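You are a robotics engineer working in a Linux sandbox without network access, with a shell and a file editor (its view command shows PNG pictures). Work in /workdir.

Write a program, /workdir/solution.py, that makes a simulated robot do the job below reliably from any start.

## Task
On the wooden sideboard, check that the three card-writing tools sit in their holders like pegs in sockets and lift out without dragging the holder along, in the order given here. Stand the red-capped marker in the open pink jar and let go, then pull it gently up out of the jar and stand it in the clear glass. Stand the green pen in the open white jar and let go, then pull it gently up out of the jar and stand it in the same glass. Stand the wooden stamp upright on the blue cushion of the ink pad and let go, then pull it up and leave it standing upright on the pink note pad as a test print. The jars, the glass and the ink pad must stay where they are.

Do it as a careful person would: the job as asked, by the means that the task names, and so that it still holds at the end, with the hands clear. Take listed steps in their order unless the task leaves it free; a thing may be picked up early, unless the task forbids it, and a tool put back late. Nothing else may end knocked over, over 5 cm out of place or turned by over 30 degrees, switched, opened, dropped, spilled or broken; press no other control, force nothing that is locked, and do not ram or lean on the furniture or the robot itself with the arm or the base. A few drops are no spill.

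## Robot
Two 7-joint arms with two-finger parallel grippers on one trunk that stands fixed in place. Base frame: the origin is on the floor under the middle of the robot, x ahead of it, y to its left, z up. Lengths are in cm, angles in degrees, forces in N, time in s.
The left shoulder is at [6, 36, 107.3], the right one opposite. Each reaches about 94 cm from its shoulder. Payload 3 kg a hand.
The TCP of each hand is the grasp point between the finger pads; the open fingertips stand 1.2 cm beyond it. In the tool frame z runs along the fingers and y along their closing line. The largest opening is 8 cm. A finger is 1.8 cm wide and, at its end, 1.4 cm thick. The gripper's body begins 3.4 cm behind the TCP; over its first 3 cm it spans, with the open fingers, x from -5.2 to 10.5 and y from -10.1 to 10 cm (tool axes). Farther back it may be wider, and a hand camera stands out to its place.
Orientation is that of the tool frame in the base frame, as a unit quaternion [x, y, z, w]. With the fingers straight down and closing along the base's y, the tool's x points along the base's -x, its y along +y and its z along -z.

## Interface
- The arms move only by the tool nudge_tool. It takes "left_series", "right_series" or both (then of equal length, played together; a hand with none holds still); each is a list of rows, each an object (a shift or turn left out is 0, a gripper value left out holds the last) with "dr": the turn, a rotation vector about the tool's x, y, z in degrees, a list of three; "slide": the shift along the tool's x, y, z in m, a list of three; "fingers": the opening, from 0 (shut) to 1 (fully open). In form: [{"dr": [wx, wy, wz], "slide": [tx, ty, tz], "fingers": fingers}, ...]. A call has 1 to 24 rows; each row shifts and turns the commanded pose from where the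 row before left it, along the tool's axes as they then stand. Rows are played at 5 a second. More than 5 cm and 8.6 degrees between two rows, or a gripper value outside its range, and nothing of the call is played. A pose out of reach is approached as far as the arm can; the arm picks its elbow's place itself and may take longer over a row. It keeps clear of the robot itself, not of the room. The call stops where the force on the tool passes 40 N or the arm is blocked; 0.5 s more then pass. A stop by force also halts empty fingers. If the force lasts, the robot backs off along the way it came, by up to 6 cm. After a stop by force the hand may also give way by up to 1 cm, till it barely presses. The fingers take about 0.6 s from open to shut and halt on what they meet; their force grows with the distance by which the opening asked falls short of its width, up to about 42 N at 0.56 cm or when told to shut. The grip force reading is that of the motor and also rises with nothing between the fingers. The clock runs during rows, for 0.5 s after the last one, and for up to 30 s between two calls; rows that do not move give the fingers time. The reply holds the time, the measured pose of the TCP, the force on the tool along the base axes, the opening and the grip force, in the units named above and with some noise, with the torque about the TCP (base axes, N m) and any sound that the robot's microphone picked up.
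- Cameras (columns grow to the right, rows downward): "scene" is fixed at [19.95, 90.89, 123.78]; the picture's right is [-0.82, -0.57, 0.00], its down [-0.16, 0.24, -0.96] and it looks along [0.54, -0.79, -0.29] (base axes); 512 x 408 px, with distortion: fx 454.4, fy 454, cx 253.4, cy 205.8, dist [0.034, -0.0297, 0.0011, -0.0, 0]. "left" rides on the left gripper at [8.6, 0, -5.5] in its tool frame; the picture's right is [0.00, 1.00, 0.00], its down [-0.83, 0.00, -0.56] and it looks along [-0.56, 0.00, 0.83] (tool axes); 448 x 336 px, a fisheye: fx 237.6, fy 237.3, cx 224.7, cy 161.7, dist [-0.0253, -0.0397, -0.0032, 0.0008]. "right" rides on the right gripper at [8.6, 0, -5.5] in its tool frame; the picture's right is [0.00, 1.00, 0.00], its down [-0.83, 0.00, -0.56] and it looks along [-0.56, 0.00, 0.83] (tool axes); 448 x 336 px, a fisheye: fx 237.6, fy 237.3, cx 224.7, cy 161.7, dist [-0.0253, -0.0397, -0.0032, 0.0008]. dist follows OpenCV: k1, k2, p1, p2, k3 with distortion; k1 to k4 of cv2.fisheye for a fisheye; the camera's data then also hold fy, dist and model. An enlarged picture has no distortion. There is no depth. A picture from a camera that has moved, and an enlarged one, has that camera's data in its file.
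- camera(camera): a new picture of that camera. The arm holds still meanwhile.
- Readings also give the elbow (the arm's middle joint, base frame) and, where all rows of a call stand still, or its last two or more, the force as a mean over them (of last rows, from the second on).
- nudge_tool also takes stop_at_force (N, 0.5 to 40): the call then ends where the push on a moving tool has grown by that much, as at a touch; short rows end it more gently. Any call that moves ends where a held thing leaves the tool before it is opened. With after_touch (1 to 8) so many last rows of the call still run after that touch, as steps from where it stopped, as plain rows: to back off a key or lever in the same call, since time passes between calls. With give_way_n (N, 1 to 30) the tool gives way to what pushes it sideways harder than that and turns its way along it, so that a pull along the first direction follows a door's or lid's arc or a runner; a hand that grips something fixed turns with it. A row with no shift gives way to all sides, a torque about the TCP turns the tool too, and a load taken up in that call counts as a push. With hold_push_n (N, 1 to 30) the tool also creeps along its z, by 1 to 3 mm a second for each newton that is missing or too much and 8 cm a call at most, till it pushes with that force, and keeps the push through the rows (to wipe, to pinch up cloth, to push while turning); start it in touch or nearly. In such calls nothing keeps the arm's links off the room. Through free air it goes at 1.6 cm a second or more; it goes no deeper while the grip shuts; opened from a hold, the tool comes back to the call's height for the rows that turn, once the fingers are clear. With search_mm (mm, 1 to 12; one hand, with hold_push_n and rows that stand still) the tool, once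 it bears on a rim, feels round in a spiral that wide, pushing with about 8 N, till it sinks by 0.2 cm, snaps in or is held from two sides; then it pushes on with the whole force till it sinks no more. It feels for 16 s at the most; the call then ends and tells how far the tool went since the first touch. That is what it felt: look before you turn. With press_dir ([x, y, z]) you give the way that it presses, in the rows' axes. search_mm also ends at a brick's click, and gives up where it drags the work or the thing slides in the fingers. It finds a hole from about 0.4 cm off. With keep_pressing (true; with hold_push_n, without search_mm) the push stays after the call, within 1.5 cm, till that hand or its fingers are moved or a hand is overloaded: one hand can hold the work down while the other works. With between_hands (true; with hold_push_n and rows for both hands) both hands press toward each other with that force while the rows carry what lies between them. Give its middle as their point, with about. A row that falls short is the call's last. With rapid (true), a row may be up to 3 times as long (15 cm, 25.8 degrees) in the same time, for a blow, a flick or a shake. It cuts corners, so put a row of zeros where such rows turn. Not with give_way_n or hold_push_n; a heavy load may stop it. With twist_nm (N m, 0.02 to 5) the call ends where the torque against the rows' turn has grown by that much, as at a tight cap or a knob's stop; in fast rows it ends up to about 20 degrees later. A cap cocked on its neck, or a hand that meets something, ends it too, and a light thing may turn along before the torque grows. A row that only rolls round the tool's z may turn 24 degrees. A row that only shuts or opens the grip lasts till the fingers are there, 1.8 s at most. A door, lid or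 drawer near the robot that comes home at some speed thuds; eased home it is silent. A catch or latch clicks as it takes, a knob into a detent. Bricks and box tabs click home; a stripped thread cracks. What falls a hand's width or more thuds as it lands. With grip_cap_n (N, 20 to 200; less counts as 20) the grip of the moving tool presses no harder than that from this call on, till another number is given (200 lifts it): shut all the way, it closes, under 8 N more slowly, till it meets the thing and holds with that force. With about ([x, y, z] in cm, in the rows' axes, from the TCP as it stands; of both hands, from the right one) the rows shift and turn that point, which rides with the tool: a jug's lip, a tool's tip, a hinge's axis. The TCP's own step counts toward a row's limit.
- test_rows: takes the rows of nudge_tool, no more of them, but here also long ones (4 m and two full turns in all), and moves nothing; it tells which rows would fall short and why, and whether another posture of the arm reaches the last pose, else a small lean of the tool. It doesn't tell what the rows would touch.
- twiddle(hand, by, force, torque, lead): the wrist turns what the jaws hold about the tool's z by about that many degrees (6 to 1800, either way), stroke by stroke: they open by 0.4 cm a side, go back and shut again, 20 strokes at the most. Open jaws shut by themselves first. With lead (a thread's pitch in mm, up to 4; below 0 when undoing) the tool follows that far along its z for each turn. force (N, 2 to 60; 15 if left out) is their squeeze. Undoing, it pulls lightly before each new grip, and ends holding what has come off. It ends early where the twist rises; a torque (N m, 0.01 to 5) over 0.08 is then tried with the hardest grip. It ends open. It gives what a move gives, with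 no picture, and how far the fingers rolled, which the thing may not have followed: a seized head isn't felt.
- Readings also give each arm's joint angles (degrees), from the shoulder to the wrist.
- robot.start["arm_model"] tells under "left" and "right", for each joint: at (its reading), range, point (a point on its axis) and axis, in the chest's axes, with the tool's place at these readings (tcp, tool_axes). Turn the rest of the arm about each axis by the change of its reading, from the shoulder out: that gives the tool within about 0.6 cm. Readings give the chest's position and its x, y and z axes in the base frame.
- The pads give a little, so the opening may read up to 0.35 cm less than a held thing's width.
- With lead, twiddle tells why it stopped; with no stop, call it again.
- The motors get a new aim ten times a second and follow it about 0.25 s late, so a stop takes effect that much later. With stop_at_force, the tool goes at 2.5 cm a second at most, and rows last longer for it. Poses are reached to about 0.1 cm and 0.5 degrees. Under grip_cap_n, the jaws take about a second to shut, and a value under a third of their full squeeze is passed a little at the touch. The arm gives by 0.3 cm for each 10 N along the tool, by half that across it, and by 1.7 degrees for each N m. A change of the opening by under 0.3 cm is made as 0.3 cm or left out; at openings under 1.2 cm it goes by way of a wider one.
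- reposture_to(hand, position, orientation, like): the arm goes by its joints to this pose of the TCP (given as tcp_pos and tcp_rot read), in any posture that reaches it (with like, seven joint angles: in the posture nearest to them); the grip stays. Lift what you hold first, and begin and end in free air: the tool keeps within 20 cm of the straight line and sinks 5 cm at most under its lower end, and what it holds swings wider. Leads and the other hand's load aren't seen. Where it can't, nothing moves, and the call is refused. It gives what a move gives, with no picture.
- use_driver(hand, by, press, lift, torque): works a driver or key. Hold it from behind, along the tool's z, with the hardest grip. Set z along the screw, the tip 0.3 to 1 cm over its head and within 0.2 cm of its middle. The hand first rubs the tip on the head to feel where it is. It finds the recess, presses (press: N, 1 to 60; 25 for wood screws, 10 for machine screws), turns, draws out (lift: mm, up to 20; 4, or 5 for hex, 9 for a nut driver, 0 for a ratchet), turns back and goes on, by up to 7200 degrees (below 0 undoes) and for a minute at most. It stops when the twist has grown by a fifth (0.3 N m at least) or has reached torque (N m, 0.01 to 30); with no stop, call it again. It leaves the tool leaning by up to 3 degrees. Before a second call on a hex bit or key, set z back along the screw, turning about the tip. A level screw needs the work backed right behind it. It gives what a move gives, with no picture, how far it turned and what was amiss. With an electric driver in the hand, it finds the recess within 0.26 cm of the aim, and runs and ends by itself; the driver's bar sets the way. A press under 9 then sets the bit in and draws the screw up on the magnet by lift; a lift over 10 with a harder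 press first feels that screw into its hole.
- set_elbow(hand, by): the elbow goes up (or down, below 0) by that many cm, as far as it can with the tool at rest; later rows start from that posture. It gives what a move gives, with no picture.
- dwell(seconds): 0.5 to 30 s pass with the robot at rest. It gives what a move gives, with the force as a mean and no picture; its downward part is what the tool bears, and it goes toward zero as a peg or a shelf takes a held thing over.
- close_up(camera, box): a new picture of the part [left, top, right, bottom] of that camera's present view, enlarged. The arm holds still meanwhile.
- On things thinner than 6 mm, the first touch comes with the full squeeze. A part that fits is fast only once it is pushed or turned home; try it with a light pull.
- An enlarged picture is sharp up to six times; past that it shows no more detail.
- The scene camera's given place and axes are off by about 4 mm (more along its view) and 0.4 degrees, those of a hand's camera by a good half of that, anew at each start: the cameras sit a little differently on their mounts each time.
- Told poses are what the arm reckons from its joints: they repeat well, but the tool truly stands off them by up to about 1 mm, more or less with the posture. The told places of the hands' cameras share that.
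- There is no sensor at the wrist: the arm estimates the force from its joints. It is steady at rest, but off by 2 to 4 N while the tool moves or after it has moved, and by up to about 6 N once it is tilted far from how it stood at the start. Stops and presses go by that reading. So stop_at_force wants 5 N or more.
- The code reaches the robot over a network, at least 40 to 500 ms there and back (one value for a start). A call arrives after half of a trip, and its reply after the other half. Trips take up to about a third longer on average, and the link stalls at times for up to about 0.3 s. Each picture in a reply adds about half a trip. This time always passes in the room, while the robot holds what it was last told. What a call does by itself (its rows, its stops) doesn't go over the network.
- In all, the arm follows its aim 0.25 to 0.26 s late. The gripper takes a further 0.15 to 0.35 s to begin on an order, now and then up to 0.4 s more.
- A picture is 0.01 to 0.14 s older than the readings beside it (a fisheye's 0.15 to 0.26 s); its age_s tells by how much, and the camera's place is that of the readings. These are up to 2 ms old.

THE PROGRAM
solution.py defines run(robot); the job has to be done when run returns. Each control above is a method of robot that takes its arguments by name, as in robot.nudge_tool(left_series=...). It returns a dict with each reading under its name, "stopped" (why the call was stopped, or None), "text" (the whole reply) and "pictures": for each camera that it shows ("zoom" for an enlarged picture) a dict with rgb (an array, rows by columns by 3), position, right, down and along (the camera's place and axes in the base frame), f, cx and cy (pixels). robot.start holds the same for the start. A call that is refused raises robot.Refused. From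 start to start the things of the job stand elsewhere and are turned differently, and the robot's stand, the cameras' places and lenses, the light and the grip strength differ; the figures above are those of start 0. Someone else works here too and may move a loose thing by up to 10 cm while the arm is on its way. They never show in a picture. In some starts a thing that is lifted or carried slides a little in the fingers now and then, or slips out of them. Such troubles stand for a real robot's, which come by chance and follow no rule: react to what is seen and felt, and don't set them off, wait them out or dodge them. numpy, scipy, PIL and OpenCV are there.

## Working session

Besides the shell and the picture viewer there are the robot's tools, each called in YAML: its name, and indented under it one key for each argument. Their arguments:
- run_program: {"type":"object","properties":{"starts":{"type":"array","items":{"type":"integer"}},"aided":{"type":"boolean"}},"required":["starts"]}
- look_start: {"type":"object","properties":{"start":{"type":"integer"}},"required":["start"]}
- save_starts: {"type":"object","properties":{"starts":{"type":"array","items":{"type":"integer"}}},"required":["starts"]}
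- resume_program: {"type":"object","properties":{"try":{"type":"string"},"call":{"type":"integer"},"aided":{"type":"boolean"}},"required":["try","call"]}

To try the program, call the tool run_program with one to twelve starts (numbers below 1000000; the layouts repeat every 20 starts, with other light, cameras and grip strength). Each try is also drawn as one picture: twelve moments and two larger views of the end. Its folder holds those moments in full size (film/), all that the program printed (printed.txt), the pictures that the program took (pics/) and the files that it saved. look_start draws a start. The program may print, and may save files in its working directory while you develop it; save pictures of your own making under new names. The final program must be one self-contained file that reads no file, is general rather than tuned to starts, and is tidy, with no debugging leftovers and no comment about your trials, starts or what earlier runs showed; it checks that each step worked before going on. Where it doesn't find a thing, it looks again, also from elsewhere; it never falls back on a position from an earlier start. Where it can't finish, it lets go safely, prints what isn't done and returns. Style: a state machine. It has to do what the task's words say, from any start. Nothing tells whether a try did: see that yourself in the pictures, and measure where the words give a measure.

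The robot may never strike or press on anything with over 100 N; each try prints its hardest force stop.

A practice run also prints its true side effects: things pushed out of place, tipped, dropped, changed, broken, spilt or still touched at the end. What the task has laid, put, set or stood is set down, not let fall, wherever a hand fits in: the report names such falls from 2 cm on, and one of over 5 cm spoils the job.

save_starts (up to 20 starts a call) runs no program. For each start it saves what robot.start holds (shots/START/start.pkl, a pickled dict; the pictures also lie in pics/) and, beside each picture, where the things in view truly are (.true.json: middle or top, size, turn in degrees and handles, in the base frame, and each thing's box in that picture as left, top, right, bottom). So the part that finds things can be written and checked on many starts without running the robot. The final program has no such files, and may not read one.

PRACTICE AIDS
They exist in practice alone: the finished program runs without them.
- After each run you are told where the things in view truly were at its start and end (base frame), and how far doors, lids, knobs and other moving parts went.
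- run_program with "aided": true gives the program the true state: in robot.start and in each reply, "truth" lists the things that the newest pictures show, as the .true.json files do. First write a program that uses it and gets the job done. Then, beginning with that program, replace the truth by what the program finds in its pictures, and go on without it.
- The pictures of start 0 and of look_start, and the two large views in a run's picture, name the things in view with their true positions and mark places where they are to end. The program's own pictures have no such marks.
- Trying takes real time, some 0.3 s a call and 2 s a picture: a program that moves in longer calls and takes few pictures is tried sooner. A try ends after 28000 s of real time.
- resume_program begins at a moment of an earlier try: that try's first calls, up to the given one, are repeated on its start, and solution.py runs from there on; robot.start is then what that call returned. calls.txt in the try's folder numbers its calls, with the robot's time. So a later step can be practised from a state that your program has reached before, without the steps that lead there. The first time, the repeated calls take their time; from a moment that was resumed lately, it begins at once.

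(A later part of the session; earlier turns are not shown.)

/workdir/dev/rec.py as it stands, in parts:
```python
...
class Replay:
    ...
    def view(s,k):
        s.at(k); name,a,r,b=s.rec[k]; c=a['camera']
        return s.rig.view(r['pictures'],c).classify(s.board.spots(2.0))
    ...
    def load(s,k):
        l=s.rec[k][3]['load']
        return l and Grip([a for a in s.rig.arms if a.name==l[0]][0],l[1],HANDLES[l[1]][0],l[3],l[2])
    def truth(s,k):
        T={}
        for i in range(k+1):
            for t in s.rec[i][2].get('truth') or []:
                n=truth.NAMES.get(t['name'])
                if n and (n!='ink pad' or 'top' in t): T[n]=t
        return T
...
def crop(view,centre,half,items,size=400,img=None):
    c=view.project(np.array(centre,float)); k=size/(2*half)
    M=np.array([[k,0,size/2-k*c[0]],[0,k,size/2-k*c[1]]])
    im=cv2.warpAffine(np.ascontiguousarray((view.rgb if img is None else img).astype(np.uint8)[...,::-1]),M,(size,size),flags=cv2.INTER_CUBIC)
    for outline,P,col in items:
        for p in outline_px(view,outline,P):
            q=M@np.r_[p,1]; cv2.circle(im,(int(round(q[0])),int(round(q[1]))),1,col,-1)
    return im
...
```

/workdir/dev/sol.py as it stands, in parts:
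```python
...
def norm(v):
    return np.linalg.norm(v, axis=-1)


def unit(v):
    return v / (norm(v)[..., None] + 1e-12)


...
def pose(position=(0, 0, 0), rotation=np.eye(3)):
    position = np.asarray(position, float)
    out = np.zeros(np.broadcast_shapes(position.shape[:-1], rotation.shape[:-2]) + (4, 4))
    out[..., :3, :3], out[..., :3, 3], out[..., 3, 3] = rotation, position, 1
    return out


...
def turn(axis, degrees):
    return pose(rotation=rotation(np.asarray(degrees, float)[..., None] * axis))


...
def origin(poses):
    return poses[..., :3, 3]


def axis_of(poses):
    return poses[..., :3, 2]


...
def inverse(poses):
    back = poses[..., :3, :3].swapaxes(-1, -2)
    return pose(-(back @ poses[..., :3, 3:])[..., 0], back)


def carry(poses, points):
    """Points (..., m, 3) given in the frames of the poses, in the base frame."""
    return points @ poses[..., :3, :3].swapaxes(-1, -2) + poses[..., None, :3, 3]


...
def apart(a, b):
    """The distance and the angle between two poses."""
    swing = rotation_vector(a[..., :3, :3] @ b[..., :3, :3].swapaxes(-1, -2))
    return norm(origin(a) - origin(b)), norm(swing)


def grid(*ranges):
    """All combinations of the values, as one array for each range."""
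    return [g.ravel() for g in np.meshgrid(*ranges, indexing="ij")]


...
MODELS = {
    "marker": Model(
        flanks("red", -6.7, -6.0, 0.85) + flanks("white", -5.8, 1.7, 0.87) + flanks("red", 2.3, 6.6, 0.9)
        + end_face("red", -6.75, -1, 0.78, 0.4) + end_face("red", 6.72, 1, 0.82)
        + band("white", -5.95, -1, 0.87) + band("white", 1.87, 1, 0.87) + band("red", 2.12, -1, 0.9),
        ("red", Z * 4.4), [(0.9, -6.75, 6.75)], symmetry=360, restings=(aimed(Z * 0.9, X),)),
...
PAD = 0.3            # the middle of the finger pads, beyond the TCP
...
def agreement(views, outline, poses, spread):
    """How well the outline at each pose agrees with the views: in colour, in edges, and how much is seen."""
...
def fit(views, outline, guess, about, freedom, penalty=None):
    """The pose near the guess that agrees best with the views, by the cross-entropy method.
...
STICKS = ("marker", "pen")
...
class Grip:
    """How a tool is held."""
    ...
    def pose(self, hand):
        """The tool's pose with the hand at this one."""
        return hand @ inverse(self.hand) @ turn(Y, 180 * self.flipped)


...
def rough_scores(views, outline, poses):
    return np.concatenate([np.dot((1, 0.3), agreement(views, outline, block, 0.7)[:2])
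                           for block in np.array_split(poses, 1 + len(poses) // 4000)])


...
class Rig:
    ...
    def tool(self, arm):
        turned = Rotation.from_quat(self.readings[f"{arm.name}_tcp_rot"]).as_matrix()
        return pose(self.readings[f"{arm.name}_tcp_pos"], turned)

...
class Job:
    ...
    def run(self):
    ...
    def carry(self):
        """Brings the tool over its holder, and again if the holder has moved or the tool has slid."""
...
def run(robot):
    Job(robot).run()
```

```bash
cd /workdir; export OMP_NUM_THREADS=1; sed -n '183,199p' runs/019_start103/log.txt | cut -c1-170; cat runs/018_start105/pics/139_left.json | head -c 700; echo; ls runs/018_start105/pics | grep png | sed -n '28,44p' | tr '\n' ' '
python3 - <<'E'
import json,glob,numpy as np
for f in sorted(glob.glob('/workdir/runs/018_start105/pics/*_left.json')):
    k=int(f.split('/')[-1][:3])
    if 105<k<250:
        j=json.load(open(f)); print(k,np.round(j['position'],2),np.round(j['along'],2))
E
```

```text
 333.2 c170    TRUTH stamp moved 0.3 [83.6  0.  87.2] -> [83.7 -0.3 87.3] yaw -76.0 -75.0 tilt 1
 335.4 c170    width 2.81 force 27.8 plan err [ 0.2  0.1 -0. ] dyaw -1 tilt 0/1
 335.4 c170 LIFT ('stamp', 'note pad') cpu 83
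 339.5 c171 INSPECT ('stamp', 'note pad') cpu 83
 339.5 c173     in hand w 2.81 s5.7 b25 err [0.2 0.  0.1] dyaw - kept
 339.5 c173      note ink pad in None score 0.86 seen 0.9 blur 27 err [0.2 0.3 0. ] dyaw 0
 339.5 c173 CARRY ('stamp', 'note pad') cpu 84
 344.9 c178     in hand w 2.81 s5.7 b25 err [ 0.1 -0.1  0. ] dya | NEW s5.3 b41 err [-0.2  0.1  0.6] dya
 344.9 c178    place 0.0 note pad CARRY
 344.9 c178 CARRY ('stamp', 'note pad') cpu 86
 349.3 c183     in hand w 2.81 s5.3 b41 err [-0.3  0.2  0.5] dya kept
 349.3 c183    place 0.0 note pad SET_DOWN
 349.3 c183 SET_DOWN ('stamp', 'note pad') cpu 87
 353.4 c186    stopped: stopped in row 6 (right hand): the force on the tool changed by as much as was asked; the commanded pose now lies on the row's line, as far along 
 356.3 c189    seated err [-0.4  0.2  0.5] dyaw -2 tilt 0/17 vs seat [ 0.  -0.   0.7] [83.0, 91.2]
 356.3 c189 LET_GO ('stamp', 'note pad') cpu 87
 359.1 c190      note stamp in note pad score 0.00 seen 0.0 blur inf err [-1.4  0.7  0.8] dyaw -2 tilt 0/0
{"position": [74.51, 23.66, 104.2], "right": [0.4539, 0.8887, -0.0652], "down": [0.5014, -0.1942, 0.8432], "along": [0.7367, -0.4154, -0.5337], "f": 237.6, "cx": 224.7, "cy": 161.7, "fy": 237.3, "dist": [-0.0253, -0.0397, -0.0032, 0.0008], "model": "fisheye", "age_s": 0.164}
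092_left.png 096_left.png 102_left.png 103_scene.png 107_left.png 108_scene.png 112_left.png 113_scene.png 121_left.png 124_left.png 126_left.png 132_left.png 139_left.png 140_scene.png 144_left.png 145_scene.png 149_left.png 107 [ 76.92  29.2  100.6 ] [ 0.48 -0.87 -0.13]
112 [75.41 29.19 91.58] [ 0.48 -0.87 -0.13]
121 [ 69.94  37.97 105.04] [ 0.42 -0.74 -0.53]
124 [ 64.    14.82 109.06] [ 0.67  0.24 -0.71]
126 [ 59.85  41.64 101.89] [ 0.71  0.   -0.71]
132 [ 73.82  24.18 104.03] [ 0.62 -0.37 -0.69]
139 [ 74.51  23.66 104.2 ] [ 0.74 -0.42 -0.53]
144 [ 78.37  51.62 103.37] [ 0.01 -0.98 -0.19]
149 [ 78.37  52.07 105.61] [ 0.02 -0.93 -0.37]
154 [78.63 52.07 94.31] [ 0.01 -0.94 -0.34]
159 [ 78.53  51.96 106.66] [-0.   -0.94 -0.34]
164 [ 74.75  53.31 105.7 ] [-0.32 -0.52 -0.79]
168 [ 78.53  51.48 106.19] [ 0.   -0.94 -0.34]
174 [78.6  51.48 94.31] [ 0.   -0.94 -0.35]
179 [ 78.43  51.46 106.69] [ 0.   -0.94 -0.35]
184 [ 74.78  52.82 105.69] [-0.32 -0.52 -0.79]
188 [ 78.47  51.92 106.18] [ 0.   -0.94 -0.34]
194 [78.57 51.83 94.24] [ 0.   -0.94 -0.34]
199 [ 78.41  51.9  106.66] [ 0.   -0.94 -0.35]
204 [ 74.71  53.28 105.71] [-0.32 -0.52 -0.79]
208 [ 78.35  51.82 106.12] [ 0.01 -0.94 -0.34]
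214 [78.49 51.79 94.31] [ 0.   -0.94 -0.35]
218 [ 78.33  51.75 106.57] [ 0.   -0.94 -0.34]
223 [ 74.69  53.18 105.73] [-0.32 -0.52 -0.79]
227 [ 78.35  51.55 106.14] [ 0.   -0.94 -0.34]
233 [78.6  51.62 94.35] [-0.   -0.94 -0.35]
238 [ 78.33  51.6  106.58] [ 0.   -0.94 -0.34]
243 [ 74.62  52.91 105.64] [-0.32 -0.52 -0.79]
247 [ 78.49  51.78 106.18] [ 0.   -0.94 -0.34]
```

```bash
cd /workdir; python3 - <<'E'
from PIL import Image
d='/workdir/runs/018_start105/pics/'
W=Image.new('RGB',(1344,1000))
for i,n in enumerate(['139_left','149_left','154_left','168_left','174_left','179_left']):
    W.paste(Image.open(d+n+'.png'),(448*(i%3),336*(i//3)))
for i,n in enumerate(['150_scene','155_scene','175_scene','180_scene']):
    W.paste(Image.open(d+n+'.png').crop((130,240,290,408)).resize((320,328),Image.LANCZOS),(330*i,672))
W.save('dev/t.png')
E
cat src/6_finding.py
```

```text
# ---------------------------------------------------------------------------- finding things

FAINT = 0.4          # the score under which a thing counts as not seen,
CLEAR = 0.6          # and that over which it counts as plainly seen
NEAR = 17.0          # how far around its last place a thing is looked for first


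@dataclass
class Sighting:
    pose: np.ndarray
    holder: str = None
    score: float = 0.0
    seen: float = 0.0       # how many views of the whole outline the score rests on


def unhidden(views, world, name):
    """The views, less what other things hide of this one, or, for the glass, show through it."""
    point = origin(world.poses[name])
    solid = set(world.poses) & set(TOOLS + JARS) - {name, world.inside.get(name)}

    def in_front(eye):
        depth = np.inf if name == "glass" else norm(point - eye) - 2
        return [carry_balls(world.poses[other], MODELS[other].balls())
                for other in solid if norm(origin(world.poses[other]) - eye) < depth]

    return [view.behind(np.vstack([np.zeros((0, 4))] + in_front(view.eye))) for view in views]


def bare_outline(world, name, where, holder):
    """The part of a thing's outline that its holder leaves in sight."""
    outline = MODELS[name].outline
    if holder not in CUPS:
        return outline
    return outline[carry(where, outline[:, :3])[:, 2] > world.board.height + MODELS[holder].opaque + 0.3]


def graded(views, world, name, where, holder):
    outline = bare_outline(world, name, where, holder)
    colour, edges, seen = agreement(views, outline, where[None], 0.5)
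    score = colour[0] + 0.3 * edges[0]
    if holder in CUPS:      # a cup's own lines can pass for a stick, but not for its key colour
        key = outline[outline[:, 12] == COLOURS.index(MODELS[name].key[0])]
        score = min(score, 0.25 + 1.5 * agreement(views, key, where[None], 0.5)[0][0]) if len(key) else 0.0
    return Sighting(where, holder, score, seen[0])


def at_rest(world, name, where, holder):
    """The pose, set squarely down, of a thing that rests on one level, where one view can tell it; else None."""
    if name not in TOOLS:
        return where
    toppled = name not in STICKS and axis_of(where)[2] < 0.9
    centres = carry(where, MODELS[name].balls()[:, :3])
    levels = world.level(centres[:, None] + 1.3 * toppled * compass(np.arange(0, 360, 90)))
    if holder in CUPS or np.ptp(levels) > 0.1:
        return None
    for resting in MODELS[name].restings:
        pointer = 0 if axis_of(resting)[2] > 0.9 else 2
        yaw = bearing_of(where[:3, pointer]) - bearing_of(resting[:3, pointer])
        rest = pose([*origin(where)[:2], levels.max()]) @ turn(Z, yaw) @ resting
        rolled = name not in STICKS and abs(rest[:3, 0] @ where[:3, 0]) < 0.9
        if axis_of(rest) @ axis_of(where) > 0.98 and apart(rest, where)[0] < 1.5 and not rolled:
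            return rest
    return None


def pad_under(world, name, where):
    """The pad on whose cushion or paper the stamp stands upright, if any."""
    if name == "stamp" and axis_of(where)[2] > 0.97:
        for pad in set(PADS) & set(world.poses):
            if (np.abs(origin(inverse(world.poses[pad]) @ where)[:2]) < (2.2, 1.6 if pad == "ink pad" else 2.2)).all():
                return pad
    return None


def refined(views, world, name, where, holder, slack):
    """The best sighting within about slack of this pose."""
    model = MODELS[name]
    outline, rest = bare_outline(world, name, where, holder), at_rest(world, name, where, holder)
    if holder in CUPS:
        cup, base = MODELS[holder], origin(world.poses[holder])

        def misfit(poses):
            foot = foot_of(name, poses) - base
            mouth = foot + axis_of(poses) * ((cup.top - foot[:, 2]) / axis_of(poses)[:, 2])[:, None]
            through_wall = np.maximum(norm(foot[:, :2]) + model.radius - cup.bore - 0.5, 0)
            through_rim = np.maximum(norm(mouth[:, :2]) + model.radius - cup.mouth, 0)
            return 0.3 * ((foot[:, 2] - cup.floor) ** 2 + through_wall ** 2 + through_rim ** 2)

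        about = where @ pose(outline[:, :3].mean(0))
        best = fit(views, outline, where, about, slack * np.array([1, 1, 0.5, 9, 9, 0]), misfit)
    elif len(views) > 1 and rest is None:
        best = fit(views, outline, where, where, slack * np.array([1, 1, 1, 9, 9, 9 * (name not in STICKS)]))
    else:
        freedom = slack * np.array([1, 1, 0, 0, 0, 12 * bool(model.symmetry)])
        best = fit(views, outline, where if rest is None else rest, pose(origin(where)), freedom)
    return graded(views, world, name, best, holder if holder in CUPS else pad_under(world, name, best))


def rough_scores(views, outline, poses):
    return np.concatenate([np.dot((1, 0.3), agreement(views, outline, block, 0.7)[:2])
                           for block in np.array_split(poses, 1 + len(poses) // 4000)])


def poses_on_top(views, world, name, spots, resting):
    """The poses, resting this way, that put the thing's key colour on a spot where the views show it."""
    model = MODELS[name]
    colour, point = model.key[0], carry(resting, model.key[1][None])[0]
    if name in CUPS:
        return pose(spots)
    if name in TOOLS:
        spots = np.column_stack([spots[:, :2], world.level(spots)])

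    def shown(points):
        strength, seen = np.sum([view.colour_at(colour, points + Z * point[2]) for view in views], 0)
        return strength / np.maximum(seen, 1)

    hint = shown(spots)
    spots, hint = spots[hint > 0.2], hint[hint > 0.2]
    hint -= 0.6 * shown(spots[:, None] + 7.5 * compass(np.arange(0, 360, 60))).mean(1)
    turns = turn(Z, np.arange(0, model.symmetry, 12)) @ pose(-point * [1, 1, 0]) @ resting
    return (pose(spots[np.argsort(-hint)[:700]])[:, None] @ turns).reshape(-1, 4, 4)


def on_top(views, world, name, spots, avoid):
    """The likeliest sightings of the thing on the top, clear of the cups and of the places to avoid."""
    model, guesses = MODELS[name], []
    for resting in model.restings:
        poses = poses_on_top(views, world, name, spots, resting)
        for place in [origin(world.poses[cup]) for cup in CUPS if cup in world.poses and cup != name] + list(avoid):
            poses = poses[norm((origin(poses) - place)[:, :2]) > (5.0 if name in CUPS else 3.3)]
        scores = rough_scores(views, model.outline[::3], poses) if len(poses) else []
        for _ in range(min(3, len(poses))):
            guess = poses[scores.argmax()]
            guesses.append((scores.max(), guess))
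            distance = norm(origin(poses) - origin(guess))
            scores[(distance < 2.5) & ((axis_of(poses) @ axis_of(guess)) > 0.8)] = 0
    least = max([0.1] + [0.7 * score for score, _ in guesses])
    return [refined(views, world, name, guess, None, 0.7) for score, guess in guesses if score > least]


def in_cup(views, world, name, holder):
    """The likeliest sightings of a stick in the cup, one for either end up."""
    cup, base, radius = MODELS[holder], origin(world.poses[holder]), MODELS[name].radius
    low, high, out = grid(np.arange(0, 360, 45), np.arange(0, 360, 15), (0.4, 0.9))
    upright = standing(name, base + (cup.bore - radius) * compass(low) + Z * cup.floor,
                       base + out[:, None] * (cup.mouth - radius) * compass(high) + Z * cup.top)
    found = []
    for poses in (upright, upright @ turn(Y, 180)):
        scores = rough_scores(views, bare_outline(world, name, poses[0], holder), poses)
        if scores.max() > 0.2:
            found.append(refined(views, world, name, poses[scores.argmax()], holder, 0.5))
    return found


def best_sighting(views, world, name, avoid=()):
    """Where the views show the thing most likely: near its last place or, with none, anywhere on the sideboard."""
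    last = world.poses.get(name)

    def distance(points):
        return np.zeros(points.shape[:-1]) if last is None else norm((points - origin(last))[..., :2])

    spots = world.board.spots(0.6)
    found = on_top(views, world, name, spots[distance(spots) < NEAR], avoid)
    if last is not None:
        found.append(refined(views, world, name, last, world.inside[name], 0.7))
    for cup in CUPS:
        if name in STICKS and cup in world.poses and distance(origin(world.poses[cup])) < NEAR:
            found += in_cup(views, world, name, cup)

    def merit(one):
        tipped = name == "stamp" and abs(axis_of(one.pose)[2] - (1 if last is None else axis_of(last)[2])) > 0.5
        return one.score - 0.012 * distance(origin(one.pose)) - 0.08 * tipped

    return max(found, key=merit, default=Sighting(pose()))


def redness(views, where):
    """How much redder than its neck the label of a jar is."""
    values = []
    for view in views:
        around = compass(bearing_of(view.eye - origin(where)) + np.linspace(-55, 55, 12))
        label, neck = (view.project(origin(where) + radius * around + np.array(heights)[:, None, None] * Z)
                       for radius, heights in ((3.0, (1.4, 2.2, 3.0, 3.8)), (2.6, (5.9, 6.4))))
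        if view.sees(label).mean() > 0.6 and view.sees(neck).mean() > 0.6:
            label, neck = (np.median(view.tones(view.pick(view.logs, p[view.sees(p)]))[1]) for p in (label, neck))
            values.append(label - neck)
    return np.mean(values) if values else 0.1


def in_hand(views, load, hand):
    """The hand's pose on its load that the views show. The believed one is kept unless another fits clearly better."""
    outline, believed = MODELS[load.name].outline, load.pose(hand)
    along = axis_of(believed @ load.handle.frames[0])
    across = unit(np.cross(hand[:3, 1], along))
    pinch = pose(origin(hand) + PAD * axis_of(hand), np.column_stack([across, np.cross(along, across), along]))

    def settled(guess, freedom):
        best = fit(views, outline, guess, pinch, freedom)
        return np.dot((1, 0.5), agreement(views, outline, best[None], 0.15)[:2])[0], best

    slides, tilts = grid(np.arange(-10, 10.1, 0.5) * (1 if load.name in STICKS else 0.1), np.arange(-48, 49, 4))
    others = pinch @ turn(Y, tilts) @ pose(np.outer(slides, Z)) @ inverse(pinch) @ believed
    rival = others[np.argmax(rough_scores(views, outline, others) - 0.03 * np.abs(slides) - 0.003 * np.abs(tilts))]
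    freedom = [0.25, 0.06, 0.5, 0.6, 4, 0] if load.name in STICKS else [0.25, 0.06, 0.4, 2.5, 4, 4]
    kept, _ = settled(believed, [0.06, 0.06, 0.1, 0.4, 0.5, 0.5])
    score, best = max(settled(believed, freedom), settled(rival, freedom), key=lambda result: result[0])
    seen = inverse(best @ turn(Y, 180 * load.flipped)) @ hand
    distance, angle = apart(seen, load.hand)
    too_slight_to_tell = load.name == "stamp" and distance < 1.0 and angle < 12
    return load.hand if too_slight_to_tell or score < max(CLEAR, kept + 0.06) else seen
```

View /workdir/dev/t.png

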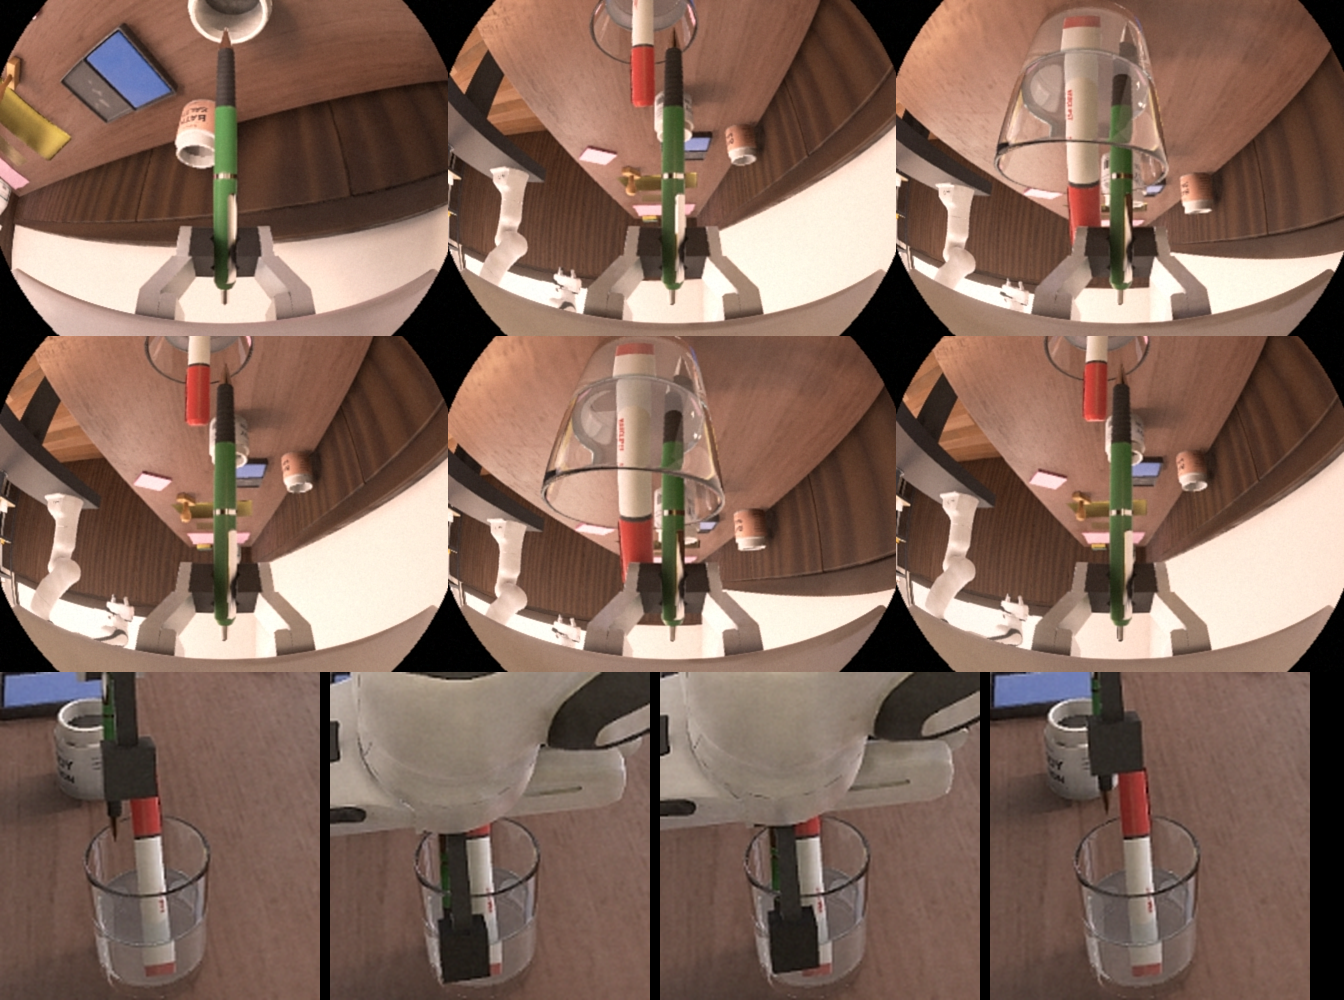

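```bash
cd /workdir; export OMP_NUM_THREADS=1; cat dev/q8.py dev/q9.py dev/rec.py | head -90; grep -h "in hand" runs/01[5-9]_*/log.txt | wc -l;  grep "in hand.*NEW" runs/01[5-9]_*/log.txt | sed 's/runs\///; s/\/log.txt//' | tr -s ' ' | cut -c1-130
```

```text
from rec import *
import os,re
def key(views,w,n,s):
    o=bare_outline(w,n,s.pose,s.holder); o=o[o[:,12]==COLOURS.index(MODELS[n].key[0])]
    return agreement(views,o,s.pose[None],0.5)[0][0] if len(o) else 0
def one(run):
    R=Replay(run); out=[]
    L=open(f'/workdir/runs/{run}/log.txt').read()
    for m in re.finditer(r"c(\d+)\s+CHECK \('(marker|pen)', '([\w ]+)'\)",L):
        k,n,h=int(m.group(1)),m.group(2),m.group(3); ks=[i for i in R.cams() if i>k][:2]
        w=R.world(ks[0]); vs=unhidden([R.view(i) for i in ks],w,n); c=np.array(R.truth(ks[0])[n]['centre'])
        for cup in CUPS:
            f=in_cup(vs,w,n,cup)
            if f:
                s=max(f,key=lambda s:s.score); ok=norm(origin(s.pose)-c)<1.2
                e=[np.degrees(np.arccos(abs(unit(v.eye-c)@axis_of(s.pose)))) for v in vs]
                out.append((n,cup,ok,s.score,key(vs,w,n,s),max(e),run,ks))
    return out
if __name__=='__main__':
    from multiprocessing import Pool
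    cv2.setNumThreads(1)
    runs=[os.path.basename(d) for d in sorted(glob.glob('/workdir/runs/01[356]_*'))]
    A=sum(Pool(2).map(one,runs),[]); pickle.dump(A,open('q8.pkl','wb'))
    for n in STICKS:
        for ok in (True,False):
            a=[x for x in A if x[0]==n and x[2]==ok]; v=np.array([x[3:6] for x in a])
            print(n,ok,len(a),'score',np.percentile(v[:,0],[0,5,50,95,100]).round(2),'key',np.percentile(v[:,1],[0,5,50,95,100]).round(2))
            for x in sorted(a,key=lambda x:x[4] if ok else -x[3])[:4]: print('    ',x[1],np.round(x[3:6],2),x[6],x[7])
import pickle,glob,sys
for d in sorted(glob.glob('/workdir/runs/%s_*/rec.pkl'%sys.argv[1])):
    r=pickle.load(open(d,'rb')); T={}
    for x in r:
        for t in x[2].get('truth') or []: T[t['name']]=t
    o=[(n[:3],T[n].get('foot_top_z'),T[n].get('tilt')) for n in ('marker pen','pen')]
    if max(o[0][1][0],o[1][1][0])>83.1: print(d.split('/')[3],o)
from lib import *
def load_rec(run): return pickle.load(open(f'/workdir/runs/{run}/rec.pkl','rb'))
class Replay:
    def __init__(s,run):
        s.rec=load_rec(run); s.start=s.rec[0][2]
        class R: pass
        r=R(); r.start=s.start; r.Refused=Exception
        s.rig=Rig(r)
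        s.board=find_sideboard([s.rig.view(s.start['pictures'],c) for c,p in s.start['pictures'].items()])
    def at(s,k):
        for i in range(k+1): s.rig.readings.update(s.rec[i][2])
    def view(s,k):
        s.at(k); name,a,r,b=s.rec[k]; c=a['camera']
        return s.rig.view(r['pictures'],c).classify(s.board.spots(2.0))
    def world(s,k):
        b=s.rec[k][3]; return World(s.board,dict(b['poses']),dict(b['inside']))
    def load(s,k):
        l=s.rec[k][3]['load']
        return l and Grip([a for a in s.rig.arms if a.name==l[0]][0],l[1],HANDLES[l[1]][0],l[3],l[2])
    def truth(s,k):
        T={}
        for i in range(k+1):
            for t in s.rec[i][2].get('truth') or []:
                n=truth.NAMES.get(t['name'])
                if n and (n!='ink pad' or 'top' in t): T[n]=t
        return T
    def cams(s,hand=True): return [k for k,x in enumerate(s.rec) if x[0]=='camera' and (x[1]['camera']!='scene')==hand]
def full_pose(n,t,H=82.0):
    if n in STICKS:
        d=compass(t['yaw'])*np.cos(np.radians(t['tilt']))+Z*np.sin(np.radians(t['tilt']))
        return aimed(np.array(t['centre'],float),d)
    return true_pose(n,t,H)
def outline_px(view,outline,P): return view.project(view.trace(outline,P[None])[0][0])
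def crop(view,centre,half,items,size=400,img=None):
    c=view.project(np.array(centre,float)); k=size/(2*half)
    M=np.array([[k,0,size/2-k*c[0]],[0,k,size/2-k*c[1]]])
    im=cv2.warpAffine(np.ascontiguousarray((view.rgb if img is None else img).astype(np.uint8)[...,::-1]),M,(size,size),flags=cv2.INTER_CUBIC)
    for outline,P,col in items:
        for p in outline_px(view,outline,P):
            q=M@np.r_[p,1]; cv2.circle(im,(int(round(q[0])),int(round(q[1]))),1,col,-1)
    return im
def sheet(ims,cols,out):
    while len(ims)%cols: ims.append(np.zeros_like(ims[0]))
    cv2.imwrite(out,np.vstack([np.hstack(ims[i:i+cols]) for i in range(0,len(ims),cols)]))
494
015_start60: 216.8 c107 in hand w 1.08 s4.6 b80 err [ 0. -0.1 0.2] yaw | NEW s4.5 b84 err [-0.1 0.3 0.3] yaw
015_start60: 280.2 c138 in hand w 0.91 s4.7 b45 err [ 0.1 -0.1 -0. ] yaw | NEW s4.3 b48 err [-0. -0. 0.5] yaw
015_start60: 389.1 c197 in hand w 2.77 s5.7 b25 err [ 0.2 -0.2 0. ] dya | NEW s5.6 b24 err [0.1 0.1 0.1] dyaw 0
015_start61: 115.3 c50 in hand w 1.62 s4.8 b25 err [-0. -0. -0.1] yaw | NEW s4.4 b25 err [-0.5 -0.1 0.4] yaw
015_start61: 123.5 c55 in hand w 1.62 s4.4 b25 err [-0.7 0.3 0.1] yaw | NEW s4.0 b24 err [-1.2 0.5 0.4] yaw
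015_start61: 246.3 c114 in hand w 0.87 s4.8 b25 err [ 0. 0.3 -0.3] yaw | NEW s4.6 b21 err [-0.4 0.4 -0.2] yaw
015_start61: 330.4 c158 in hand w 2.74 s5.7 b0 err [0.2 0.1 0. ] dyaw 0 | NEW s5.7 b-8 err [ 0.5 -0.1 -0. ] dya
015_start61: 376.9 c184 in hand w 2.44 s5.7 b0 err [ 0.1 -0.2 2.2] dya | NEW s7.8 b3 err [-0.1 -0. 0.1] dya
015_start61: 384.2 c189 in hand w 2.44 s7.8 b3 err [-0.1 0.2 0.1] dya | NEW s7.8 b-1 err [-0.5 -0. 0.1] dya
015_start62: 306.4 c148 in hand w 2.75 s5.7 b25 err [ 0.1 -0.1 0.1] dya | NEW s5.9 b25 err [-0.3 -0.1 -0.1] dya
015_start62: 361.9 c178 in hand w 2.79 s5.7 b25 err [ 0.2 -0.2 -0. ] dya | NEW s5.7 b27 err [ 0. -0.1 0. ] dya
015_start63: 337.2 c179 in hand w 2.81 s5.7 b25 err [ 0. -0. -0.1] dya | NEW s5.5 b31 err [0.2 0. 0.1] dyaw 2
015_start64: 255.6 c115 in hand w 0.94 s4.8 b0 err [-0.2 0.1 -0.3] yaw | NEW s4.7 b-2 err [-0.1 0.1 -0.1] yaw
015_start64: 387.6 c178 in hand w 2.79 s5.7 b25 err [0.1 0.2 0.1] dyaw 1 | NEW s5.3 b27 err [-0.4 -0.1 0.5] dya
015_start64: 397.1 c183 in hand w 2.77 s5.3 b27 err [0.3 0.2 0.4] dyaw 0 | NEW s5.8 b17 err [-0.1 0.1 -0.1] dya
015_start65: 188.4 c97 in hand w 1.12 s4.6 b60 err [ 0.1 -0. 0. ] yaw | NEW s4.3 b65 err [0.1 0.2 0. ] yaw -7
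015_start65: 196.0 c102 in hand w 1.12 s4.3 b65 err [-0.1 0. 0.1] yaw | NEW s4.3 b69 err [-0.2 0.6 0.1] yaw
015_start65: 250.1 c131 in hand w 1.22 s4.8 b0 err [ 0.1 -0.2 -0.5] yaw | NEW s4.0 b-3 err [-0. -0.3 0.4] yaw
015_start65: 256.7 c136 in hand w 1.22 s4.0 b-3 err [-0.2 -0.5 0.3] yaw | NEW s4.1 b-7 err [-0.2 -0.5 0.2] yaw
015_start65: 307.7 c162 in hand w 2.76 s5.7 b25 err [-0.2 0.1 -0. ] dya | NEW s5.3 b31 err [-0.5 0.2 0.4] dya
015_start65: 313.7 c167 in hand w 2.76 s5.3 b31 err [-0.5 -0.2 0.4] dya | NEW s5.4 b25 err [-0.4 -0.3 0.4] dya
015_start65: 351.2 c188 in hand w 2.78 s5.7 b25 err [-0.1 0. -0.1] dya | NEW s5.5 b26 err [-0.1 0.2 0.2] dya
015_start65: 357.4 c193 in hand w 2.78 s5.5 b26 err [-0.3 0.1 0.1] dya | NEW s5.3 b33 err [-0.2 0.1 0.3] dya
015_start66: 251.1 c118 in hand w 1.09 s4.8 b25 err [ 0. -0.1 -0.2] yaw | NEW s4.3 b24 err [-0. -0.2 0.3] yaw
015_start66: 359.8 c173 in hand w 2.79 s5.8 b52 err [ 0. -0.1 0.1] dya | NEW s5.9 b57 err [ 0.2 -0.1 0. ] dya
015_start66: 368.8 c178 in hand w 2.79 s5.9 b57 err [ 0.2 -0.3 0.1] dya | NEW s5.9 b52 err [-0.1 0.2 0. ] dya
015_start67: 55.8 c22 in hand w 1.57 s4.7 b60 err [ 0.7 -7.5 0. ] yaw | NEW s-3.0 b61 err [-0.2 0.1 -0.3] yaw
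015_start67: 361.2 c177 in hand w 2.78 s5.7 b25 err [ 0. -0.1 0. ] dya | NEW s6.0 b22 err [-0.1 0.2 -0.3] dya
015_start67: 414.0 c207 in hand w 2.82 s5.7 b25 err [ 0.1 -0.1 -0.1] dya | NEW s5.5 b29 err [ 0.1 -0. 0.2] dya
015_start68: 234.4 c117 in hand w 0.95 s4.7 b45 err [-0. -0.2 -0.2] yaw | NEW s4.3 b48 err [ 0.2 -0.2 0.2] yaw
015_start68: 240.9 c122 in hand w 0.95 s4.3 b48 err [-0. -0.3 0.1] yaw | NEW s4.1 b43 err [-0.3 -0.2 0.3] yaw
015_start68: 292.4 c149 in hand w 2.75 s5.7 b25 err [-0.4 -0.1 -0. ] dya | NEW s5.8 b23 err [-0. -0.1 -0.1] dya
015_start69: 301.0 c145 in hand w 2.78 s5.7 b25 err [-0.1 0.1 0. ] dya | NEW s5.8 b29 err [ 0.2 0. -0.1] dya
015_start69: 350.5 c175 in hand w 2.81 s5.7 b25 err [ 0. 0. -0.] dyaw - | NEW s5.9 b25 err [ 0.2 -0. -0.2] dya
015_start70: 184.8 c88 in hand w 1.1 s4.6 b60 err [ 0. -0.2 -0.1] yaw | NEW s5.0 b57 err [-0.2 -0.1 -0.3] yaw
015_start70: 192.9 c94 in hand w 1.1 s5.0 b57 err [ 0.2 -0.2 -0.2] yaw | NEW s4.4 b63 err [-0.1 -0.2 0.2] yaw
015_start70: 368.6 c183 in hand w 2.74 s5.7 b25 err [-0.1 -0.1 0.1] dya | NEW s5.9 b26 err [-0.4 -0.4 -0.1] dya
015_start71: 123.5 c53 in hand w 1.63 s4.8 b25 err [-0.5 -0.4 -0. ] yaw | NEW s4.9 b21 err [-0.2 0.2 0. ] yaw
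015_start71: 198.3 c90 in hand w 0.87 s2.1 b80 err [0.1 0.1 0.2] yaw -8 | NEW s2.1 b84 err [ 0. -0.5 -0.1] yaw
015_start71: 316.7 c145 in hand w 2.81 s5.7 b0 err [ 0.1 0.2 -0.1] dya | NEW s5.1 b-3 err [-0.2 -0.2 0.5] dya
015_start71: 329.2 c151 in hand w 2.77 s5.1 b-3 err [ 0.3 -0.1 0.5] dya | NEW s5.3 b-6 err [-0. 0.1 0.3] dya
015_start71: 374.5 c174 in hand w 2.74 s5.7 b0 err [-0.5 -0.1 0.1] dya | NEW s5.3 b1 err [-0.1 -0. 0.5] dya
016_start72: 59.8 c25 in hand w 1.62 s4.6 b60 err [-0.1 -0.1 0.2] yaw | NEW s4.8 b64 err [-0.1 0.2 -0. ] yaw
016_start72: 161.8 c81 in hand w 1.13 s4.6 b60 err [ 0.1 -0.4 0. ] yaw | NEW s4.5 b63 err [ 0.1 -0.5 0.6] yaw
016_start72: 224.9 c116 in hand w 1.13 s4.8 b25 err [-0.1 -0.2 -0.5] yaw | NEW s4.1 b23 err [-0.1 -0.1 0.2] yaw
016_start72: 284.8 c150 in hand w 2.78 s5.7 b25 err [ 0.1 -0. -0.1] dya | NEW s5.2 b21 err [ 0.3 -0.2 0.4] dya
016_start72: 293.7 c155 in hand w 2.78 s5.2 b21 err [-0. 0.4 0.4] dya | NEW s5.6 b28 err [-0. 0. 0.1] dya
016_start72: 331.8 c176 in hand w 2.78 s5.7 b25 err [-0.3 -0. 0. ] dya | NEW s5.7 b26 err [ 0.1 -0.1 0. ] dya
016_start72: 339.4 c181 in hand w 2.78 s5.7 b26 err [-0.1 -0.2 -0. ] dya | NEW s5.8 b22 err [-0. -0.3 -0.1] dya
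016_start73: 163.9 c82 in hand w 0.81 s4.7 b60 err [ 0.1 -0.3 0. ] yaw | NEW s4.1 b62 err [-0.3 -0. 0.3] yaw
016_start73: 422.2 c241 in hand w 2.81 s5.7 b0 err [ 0.1 0. -0.1] dya | NEW s5.5 b-4 err [-0.2 -0.1 0.1] dya
016_start74: 179.6 c82 in hand w 1.12 s4.6 b60 err [-0.1 0.1 0. ] yaw | NEW s4.4 b63 err [ 0.2 0.4 -0.2] yaw
016_start74: 243.9 c113 in hand w 0.95 s4.8 b25 err [ 0.2 -0.2 -0.1] yaw | NEW s4.2 b26 err [-0.4 -0. 0.2] yaw
016_start74: 302.7 c143 in hand w 2.54 s5.7 b25 err [-0.1 -0.1 2.3] dya | NEW s8.0 b25 err [-0.1 -0.1 0. ] dya
016_start74: 309.2 c148 in hand w 2.54 s8.0 b25 err [-0.1 0. -0. ] dya | NEW s8.3 b24 err [ 0. -0.2 -0.4] dya
016_start74: 350.0 c169 in hand w 2.81 s5.7 b25 err [ 0. 0. -0.1] dya | NEW s6.0 b21 err [ 0.2 -0. -0.3] dya
016_start74: 356.1 c174 in hand w 2.81 s6.0 b21 err [ 0.3 0. -0.3] dya | NEW s5.8 b25 err [ 0.2 0.1 -0.1] dya
016_start75: 258.0 c134 in hand w 0.95 s4.8 b25 err [-0.3 -0.2 -0.3] yaw | NEW s4.1 b26 err [-0.7 -0.5 0.3] yaw
016_start75: 348.9 c181 in hand w 2.41 s5.7 b25 err [-0. -0. 2.5] dya | NEW s8.3 b28 err [-0. -0.3 -0.1] dya
016_start75: 394.4 c208 in hand w 2.77 s5.7 b25 err [ 0.2 -0.4 0. ] dya | NEW s5.6 b28 err [-0.1 -0.1 0.2] dya
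016_start76: 152.8 c69 in hand w 1.58 s4.8 b25 err [0.2 0. 2.6] yaw -1 | NEW s7.4 b27 err [-0.1 -0.3 0. ] yaw
016_start76: 164.0 c75 in hand w 1.58 s7.4 b27 err [ 0.7 -0.1 0.3] yaw | NEW s7.7 b24 err [ 0.2 -0.1 -0.1] yaw
016_start77: 69.1 c26 in hand w 1.92 s4.7 b60 err [-0.2 0.1 -0.2] yaw | NEW s4.6 b63 err [ 0. 0.2 -0.2] yaw
016_start77: 357.5 c150 in hand w 2.76 s5.8 b45 err [-0.2 -0.2 0. ] dya | NEW s5.7 b39 err [-0. 0. 0.1] dya
016_start77: 366.7 c155 in hand w 2.76 s5.7 b39 err [-0. -0. 0.2] dya | NEW s5.9 b43 err [0.1 0. 0. ] dyaw 4
016_start77: 412.9 c177 in hand w 2.81 s5.8 b45 err [ 0.1 -0.1 -0. ] dya | NEW s5.7 b44 err [ 0.1 -0. 0. ] dya
016_start78: 336.6 c182 in hand w 2.81 s5.7 b25 err [ 0.3 -0. -0. ] dya | NEW s5.6 b34 err [ 0.1 -0.1 0.1] dya
016_start78: 344.8 c187 in hand w 2.78 s5.6 b34 err [0.1 0.1 0.2] dyaw 0 | NEW s5.5 b25 err [0.1 0.2 0.3] dyaw 0
016_start79: 167.2 c82 in hand w 0.83 s4.6 b80 err [-0.1 0.3 -0.1] yaw | NEW s4.8 b83 err [-0.3 0.5 0.3] yaw
016_start79: 228.0 c114 in hand w 0.87 s4.8 b25 err [-0. -0.1 -0.5] yaw | NEW s4.4 b22 err [-0.3 -0. -0. ] yaw
016_start79: 291.4 c148 in hand w 2.76 s5.7 b25 err [0.4 0.1 0. ] dyaw 0 | NEW s5.8 b29 err [ 0. -0. -0.1] dya
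016_start79: 298.9 c153 in hand w 2.76 s5.8 b29 err [ 0.1 0. -0.1] dya | NEW s5.5 b35 err [ 0.1 -0.1 0.1] dya
016_start79: 336.2 c174 in hand w 2.83 s5.7 b25 err [ 0.3 -0.2 0. ] dya | NEW s5.7 b34 err [ 0.2 -0.1 0.1] dya
016_start80: 180.7 c88 in hand w 1.1 s4.6 b80 err [ 0.3 -0.1 0.5] yaw | NEW s5.0 b84 err [-0. 0.1 0. ] yaw
016_start80: 299.3 c149 in hand w 2.79 s5.7 b25 err [ 0. -0.2 -0. ] dya | NEW s5.7 b23 err [ 0.1 -0.3 -0. ] dya
016_start80: 334.1 c164 in hand w 2.05 s1.1 b32 err [-0.2 -0.1 0. ] dya | NEW s0.9 b-38 err [ 0.1 -0.4 0.1] dya
016_start80: 339.1 c167 in hand w 2.05 s0.9 b-38 err [-0.4 -0.2 0.1] dya | NEW s0.7 b-83 err [-0.4 -0.4 0.3] dya
016_start80: 393.0 c192 in hand w 2.77 s5.9 b-90 err [-0.3 -0.3 -0.1] dya | NEW s6.2 b-70 err [ 0.1 -0.1 -1. ] dya
016_start80: 400.9 c197 in hand w 2.77 s6.2 b-70 err [ 1.1 -0.3 -0.1] dya | NEW s6.1 b-93 err [0.1 0. 0.1] dyaw 5
016_start80: 408.0 c202 in hand w 2.77 s6.1 b-93 err [ 0. -0.2 0.1] dya | NEW s5.4 b-69 err [-0.5 -0.6 -0.6] dya
016_start80: 415.3 c207 in hand w 2.77 s5.4 b-69 err [ 0.6 -0.1 0.7] dya | NEW s6.0 b-89 err [ 0. -0. 0.2] dya
016_start80: 470.7 c241 in hand w 2.75 s5.7 b0 err [-0.2 -0.2 0. ] dya | NEW s5.5 b-1 err [0. 0.1 0.2] dyaw 3
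016_start81: 178.8 c86 in hand w 0.82 s4.7 b60 err [0.2 0. 0.2] yaw -8 | NEW s5.0 b57 err [ 0.4 -0.5 -0.2] yaw
016_start81: 231.3 c110 in hand w 0.85 s4.7 b45 err [ 0.1 0.1 -0.2] yaw | NEW s4.8 b39 err [ 0.4 -0.4 -0.4] yaw
016_start81: 238.7 c115 in hand w 0.85 s4.8 b39 err [ 0.6 -0. -0.2] yaw | NEW s4.6 b46 err [ 0. 0.1 -0. ] yaw
016_start81: 292.4 c142 in hand w 2.8 s5.7 b0 err [-0.1 0.2 0. ] dya | NEW s5.1 b-4 err [0.2 0.1 0.6] dyaw -
016_start81: 298.8 c147 in hand w 2.8 s5.1 b-4 err [-0.1 0.1 0.7] dya | NEW s6.0 b-4 err [-0.1 -0. -0.2] dya
016_start81: 343.1 c172 in hand w 2.83 s5.7 b0 err [-0.3 -0.2 -0. ] dya | NEW s5.5 b2 err [-0.2 0. 0.2] dya
016_start85: 55.7 c25 in hand w 1.92 s4.7 b52 err [-0.5 -0.2 0. ] yaw | NEW s4.8 b54 err [-0.2 0.1 -0.1] yaw
016_start85: 334.1 c178 in hand w 2.82 s5.7 b25 err [-0.1 -0. -0. ] dya | NEW s5.0 b19 err [0.3 0.1 0.7] dyaw -
016_start86: 405.9 c173 in hand w 2.83 s5.8 b52 err [ 0. -0. -0.1] dya | NEW s5.8 b55 err [-0.1 0.1 -0.1] dya
017_start73: 238.7 c123 in hand w 0.81 s4.7 b60 err [ 0.3 -0.2 0. ] yaw | NEW s4.1 b63 err [-0.2 0.1 0.2] yaw
017_start73: 305.3 c159 in hand w 0.89 s4.7 b45 err [-0.1 0.2 -0.4] yaw | NEW s4.2 b43 err [0. 0.1 0.1] yaw -1
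017_start76: 62.2 c27 in hand w 1.58 s4.5 b90 err [-0.2 -0.2 -0.2] yaw | NEW s4.5 b92 err [-0.2 -0.1 -0.2] yaw
017_start76: 247.5 c120 in hand w 0.94 s4.8 b12 err [ 0.3 0. -0.4] yaw | NEW s4.7 b14 err [-0.1 -0.4 0. ] yaw
017_start80: 180.3 c86 in hand w 1.1 s4.6 b80 err [-0.3 -0.2 0. ] yaw | NEW s4.5 b82 err [-0.2 -0.4 0.4] yaw
017_start84: 115.9 c59 in hand w 1.78 s4.8 b25 err [ 0.1 -0.3 -0. ] yaw | NEW s4.7 b28 err [ 0.2 -0.3 0. ] yaw
017_start84: 232.8 c121 in hand w 1.0 s4.8 b0 err [-0. 0. -0.1] yaw | NEW s4.8 b-4 err [ 0. 0.1 -0. ] yaw
017_start87: 264.7 c117 in hand w 0.92 s4.8 b12 err [-0.3 -0.6 0.3] yaw | NEW s4.8 b6 err [-0.1 0. 0. ] yaw
017_start88: 113.8 c52 in hand w 1.73 s4.7 b52 err [ 0.1 0.2 -0. ] yaw | NEW s4.7 b58 err [ 0. 0.1 -0.1] yaw
017_start89: 232.1 c117 in hand w 1.1 s4.6 b60 err [ 0.1 -0. 0.2] yaw | NEW s4.4 b64 err [-0. -0.2 0.4] yaw
017_start90: 184.3 c94 in hand w 1.09 s4.6 b60 err [0.1 0. 0.1] yaw -1 | NEW s4.4 b64 err [ 0.2 -0.1 0.2] yaw
017_start90: 235.4 c119 in hand w 1.18 s4.7 b45 err [-0.4 -0. 0. ] yaw | NEW s4.2 b42 err [-0.3 -0.2 0.6] yaw
017_start91: 56.0 c25 in hand w 1.63 s4.6 b60 err [-0.1 0.1 0.3] yaw | NEW s4.7 b64 err [-0. 0.2 0.2] yaw
019_start100: 199.1 c91 in hand w 1.06 s4.6 b80 err [ 0. -0. 0.4] yaw | NEW s4.6 b80 err [ 0. -0.5 0.3] yaw
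019_start100: 251.2 c116 in hand w 1.06 s4.7 b45 err [-0.1 0. -0.1] yaw | NEW s4.3 b50 err [ 0.3 -0.1 0.2] yaw
019_start101: 56.5 c19 in hand w 1.62 s4.6 b60 err [-0. -0.2 -0. ] yaw | NEW s4.7 b64 err [ 0.1 -0.2 0.5] yaw
019_start101: 65.1 c24 in hand w 1.58 s4.7 b64 err [-0. 0.5 -0. ] yaw | NEW s4.6 b67 err [-0.1 0.6 -0. ] yaw
019_start101: 213.0 c106 in hand w 0.79 s4.7 b60 err [ 0.2 0.2 -0.3] yaw | NEW s4.1 b60 err [0.1 0.3 0.2] yaw -8
019_start101: 268.8 c133 in hand w 0.86 s4.8 b25 err [ 0.3 0.1 -0.3] yaw | NEW s4.6 b26 err [0.2 0.6 0.1] yaw -9
019_start103: 229.4 c113 in hand w 0.94 s4.7 b45 err [ 0.1 -0.1 -0. ] yaw | NEW s4.5 b49 err [ 0.3 -0.2 0. ] yaw
019_start103: 344.9 c178 in hand w 2.81 s5.7 b25 err [ 0.1 -0.1 0. ] dya | NEW s5.3 b41 err [-0.2 0.1 0.6] dya
019_start105: 239.4 c120 in hand w 1.2 s4.7 b45 err [-0. 0.1 -0. ] yaw | NEW s4.5 b47 err [-0.2 -0.3 0.2] yaw
```

```bash
cd /workdir/dev; export OMP_NUM_THREADS=1
cat > r1.py <<'E'
# score gains of in-hand fits: false changes against real (and simulated) ones
from rec import *
import os,re,sol
def parts(views,load,hand):
    outline, believed = MODELS[load.name].outline, load.pose(hand)
    along = axis_of(believed @ load.handle.frames[0])
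    across = unit(np.cross(hand[:3, 1], along))
    pinch = pose(origin(hand) + PAD * axis_of(hand), np.column_stack([across, np.cross(along, across), along]))
    def settled(guess, freedom):
        best = fit(views, outline, guess, pinch, freedom)
        return np.dot((1, 0.5), agreement(views, outline, best[None], 0.15)[:2])[0], best
    slides, tilts = grid(np.arange(-10, 10.1, 0.5) * (1 if load.name in STICKS else 0.1), np.arange(-48, 49, 4))
    others = pinch @ turn(Y, tilts) @ pose(np.outer(slides, Z)) @ inverse(pinch) @ believed
    rival = others[np.argmax(rough_scores(views, outline, others) - 0.03 * np.abs(slides) - 0.003 * np.abs(tilts))]
    freedom = [0.25, 0.06, 0.5, 0.6, 4, 0] if load.name in STICKS else [0.25, 0.06, 0.4, 2.5, 4, 4]
    kept, _ = settled(believed, [0.06, 0.06, 0.1, 0.4, 0.5, 0.5])
    score, best = max(settled(believed, freedom), settled(rival, freedom), key=lambda result: result[0])
    return kept,score,best,pinch
def centre(n,P): return origin(P) if n!='stamp' else carry(P,np.array([[0,0,3.85]]))[0]
def cases(run):
    R=Replay(run); L=open(f'/workdir/runs/{run}/log.txt').read(); load=None
    for m in re.finditer(r"c(\d+)\s+(LIFT|in hand)",L):
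        k=int(m.group(1))
        if m.group(2)=='LIFT': load=R.load(k+1); continue
        views=[R.view(k-1),R.view(k)]; hand=R.rig.tool(load.arm)
        yield k,views,load,hand,R.truth(k)[load.name]
def one(run):
    out=[]
    for i,(k,views,load,hand,t) in enumerate(cases(run)):
        n=load.name; B=load.pose(hand); c=np.array(t['centre'])
        kept,score,best,pinch=parts(views,load,hand); d,a=apart(best,B)
        e0,e1=norm(centre(n,B)-c),norm(centre(n,best)-c)
        out.append((n,'as is',run,k,kept,score,norm(centre(n,best)-centre(n,B)),a,e0,e1))
        if e0<0.6:
            kind,M=[('slide1.2',pose(1.2*Z)),('slide-2',pose(-2*Z)),('tilt10',turn(Y,10)),('tilt-20',turn(Y,-20)),('tilt-10',turn(Y,-10)),('tilt20',turn(Y,20))][(i+len(run)+int(run[9:]))%6]
            B2=pinch@M@inverse(pinch)@B
            l2=Grip(load.arm,n,load.handle,load.flipped,inverse(B2@turn(Y,180*load.flipped))@hand)
            kept,score,best,_=parts(views,l2,hand)
            out.append((n,kind,run,k,kept,score,norm(centre(n,best)-centre(n,B2)),apart(best,B2)[1],norm(centre(n,B2)-c),norm(centre(n,best)-c)))
    return out
if __name__=='__main__':
    from multiprocessing import Pool
    cv2.setNumThreads(1)
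    runs=[os.path.basename(d) for d in sorted(glob.glob('/workdir/runs/01[5679]_*'))]
    A=sum(Pool(2).map(one,runs,1),[]); pickle.dump(A,open('r1.pkl','wb'))
E
cat > r2.py <<'E'
import pickle,numpy as np
A=pickle.load(open('r1.pkl','rb'))
P=lambda v:np.percentile(v,[0,10,50,90,98,100]).round(2)
for n in ('marker','pen','stamp'):
    for kind in ('as is','real','slide1.2','slide-2','tilt10','tilt-10','tilt20','tilt-20'):
        a=[x for x in A if x[0]==n and (x[1]==kind and (kind!='as is' or x[8]<1) or kind=='real' and x[1]=='as is' and x[8]>=1)]
        if not a: continue
        v=np.array([x[4:] for x in a]); print(n,kind,len(a),'gain',P(v[:,1]-v[:,0]),'e0',P(v[:,4])[[2,3,5]],'e1',P(v[:,5])[[2,3,5]],'ang',P(v[:,3])[[2,3,4,5]])
E
time python3 r1.py; python3 r2.py
```

```text
Still running in the background as job /tmp/bash_jobs.1000/7ade3a66608c (pid 7303).
```

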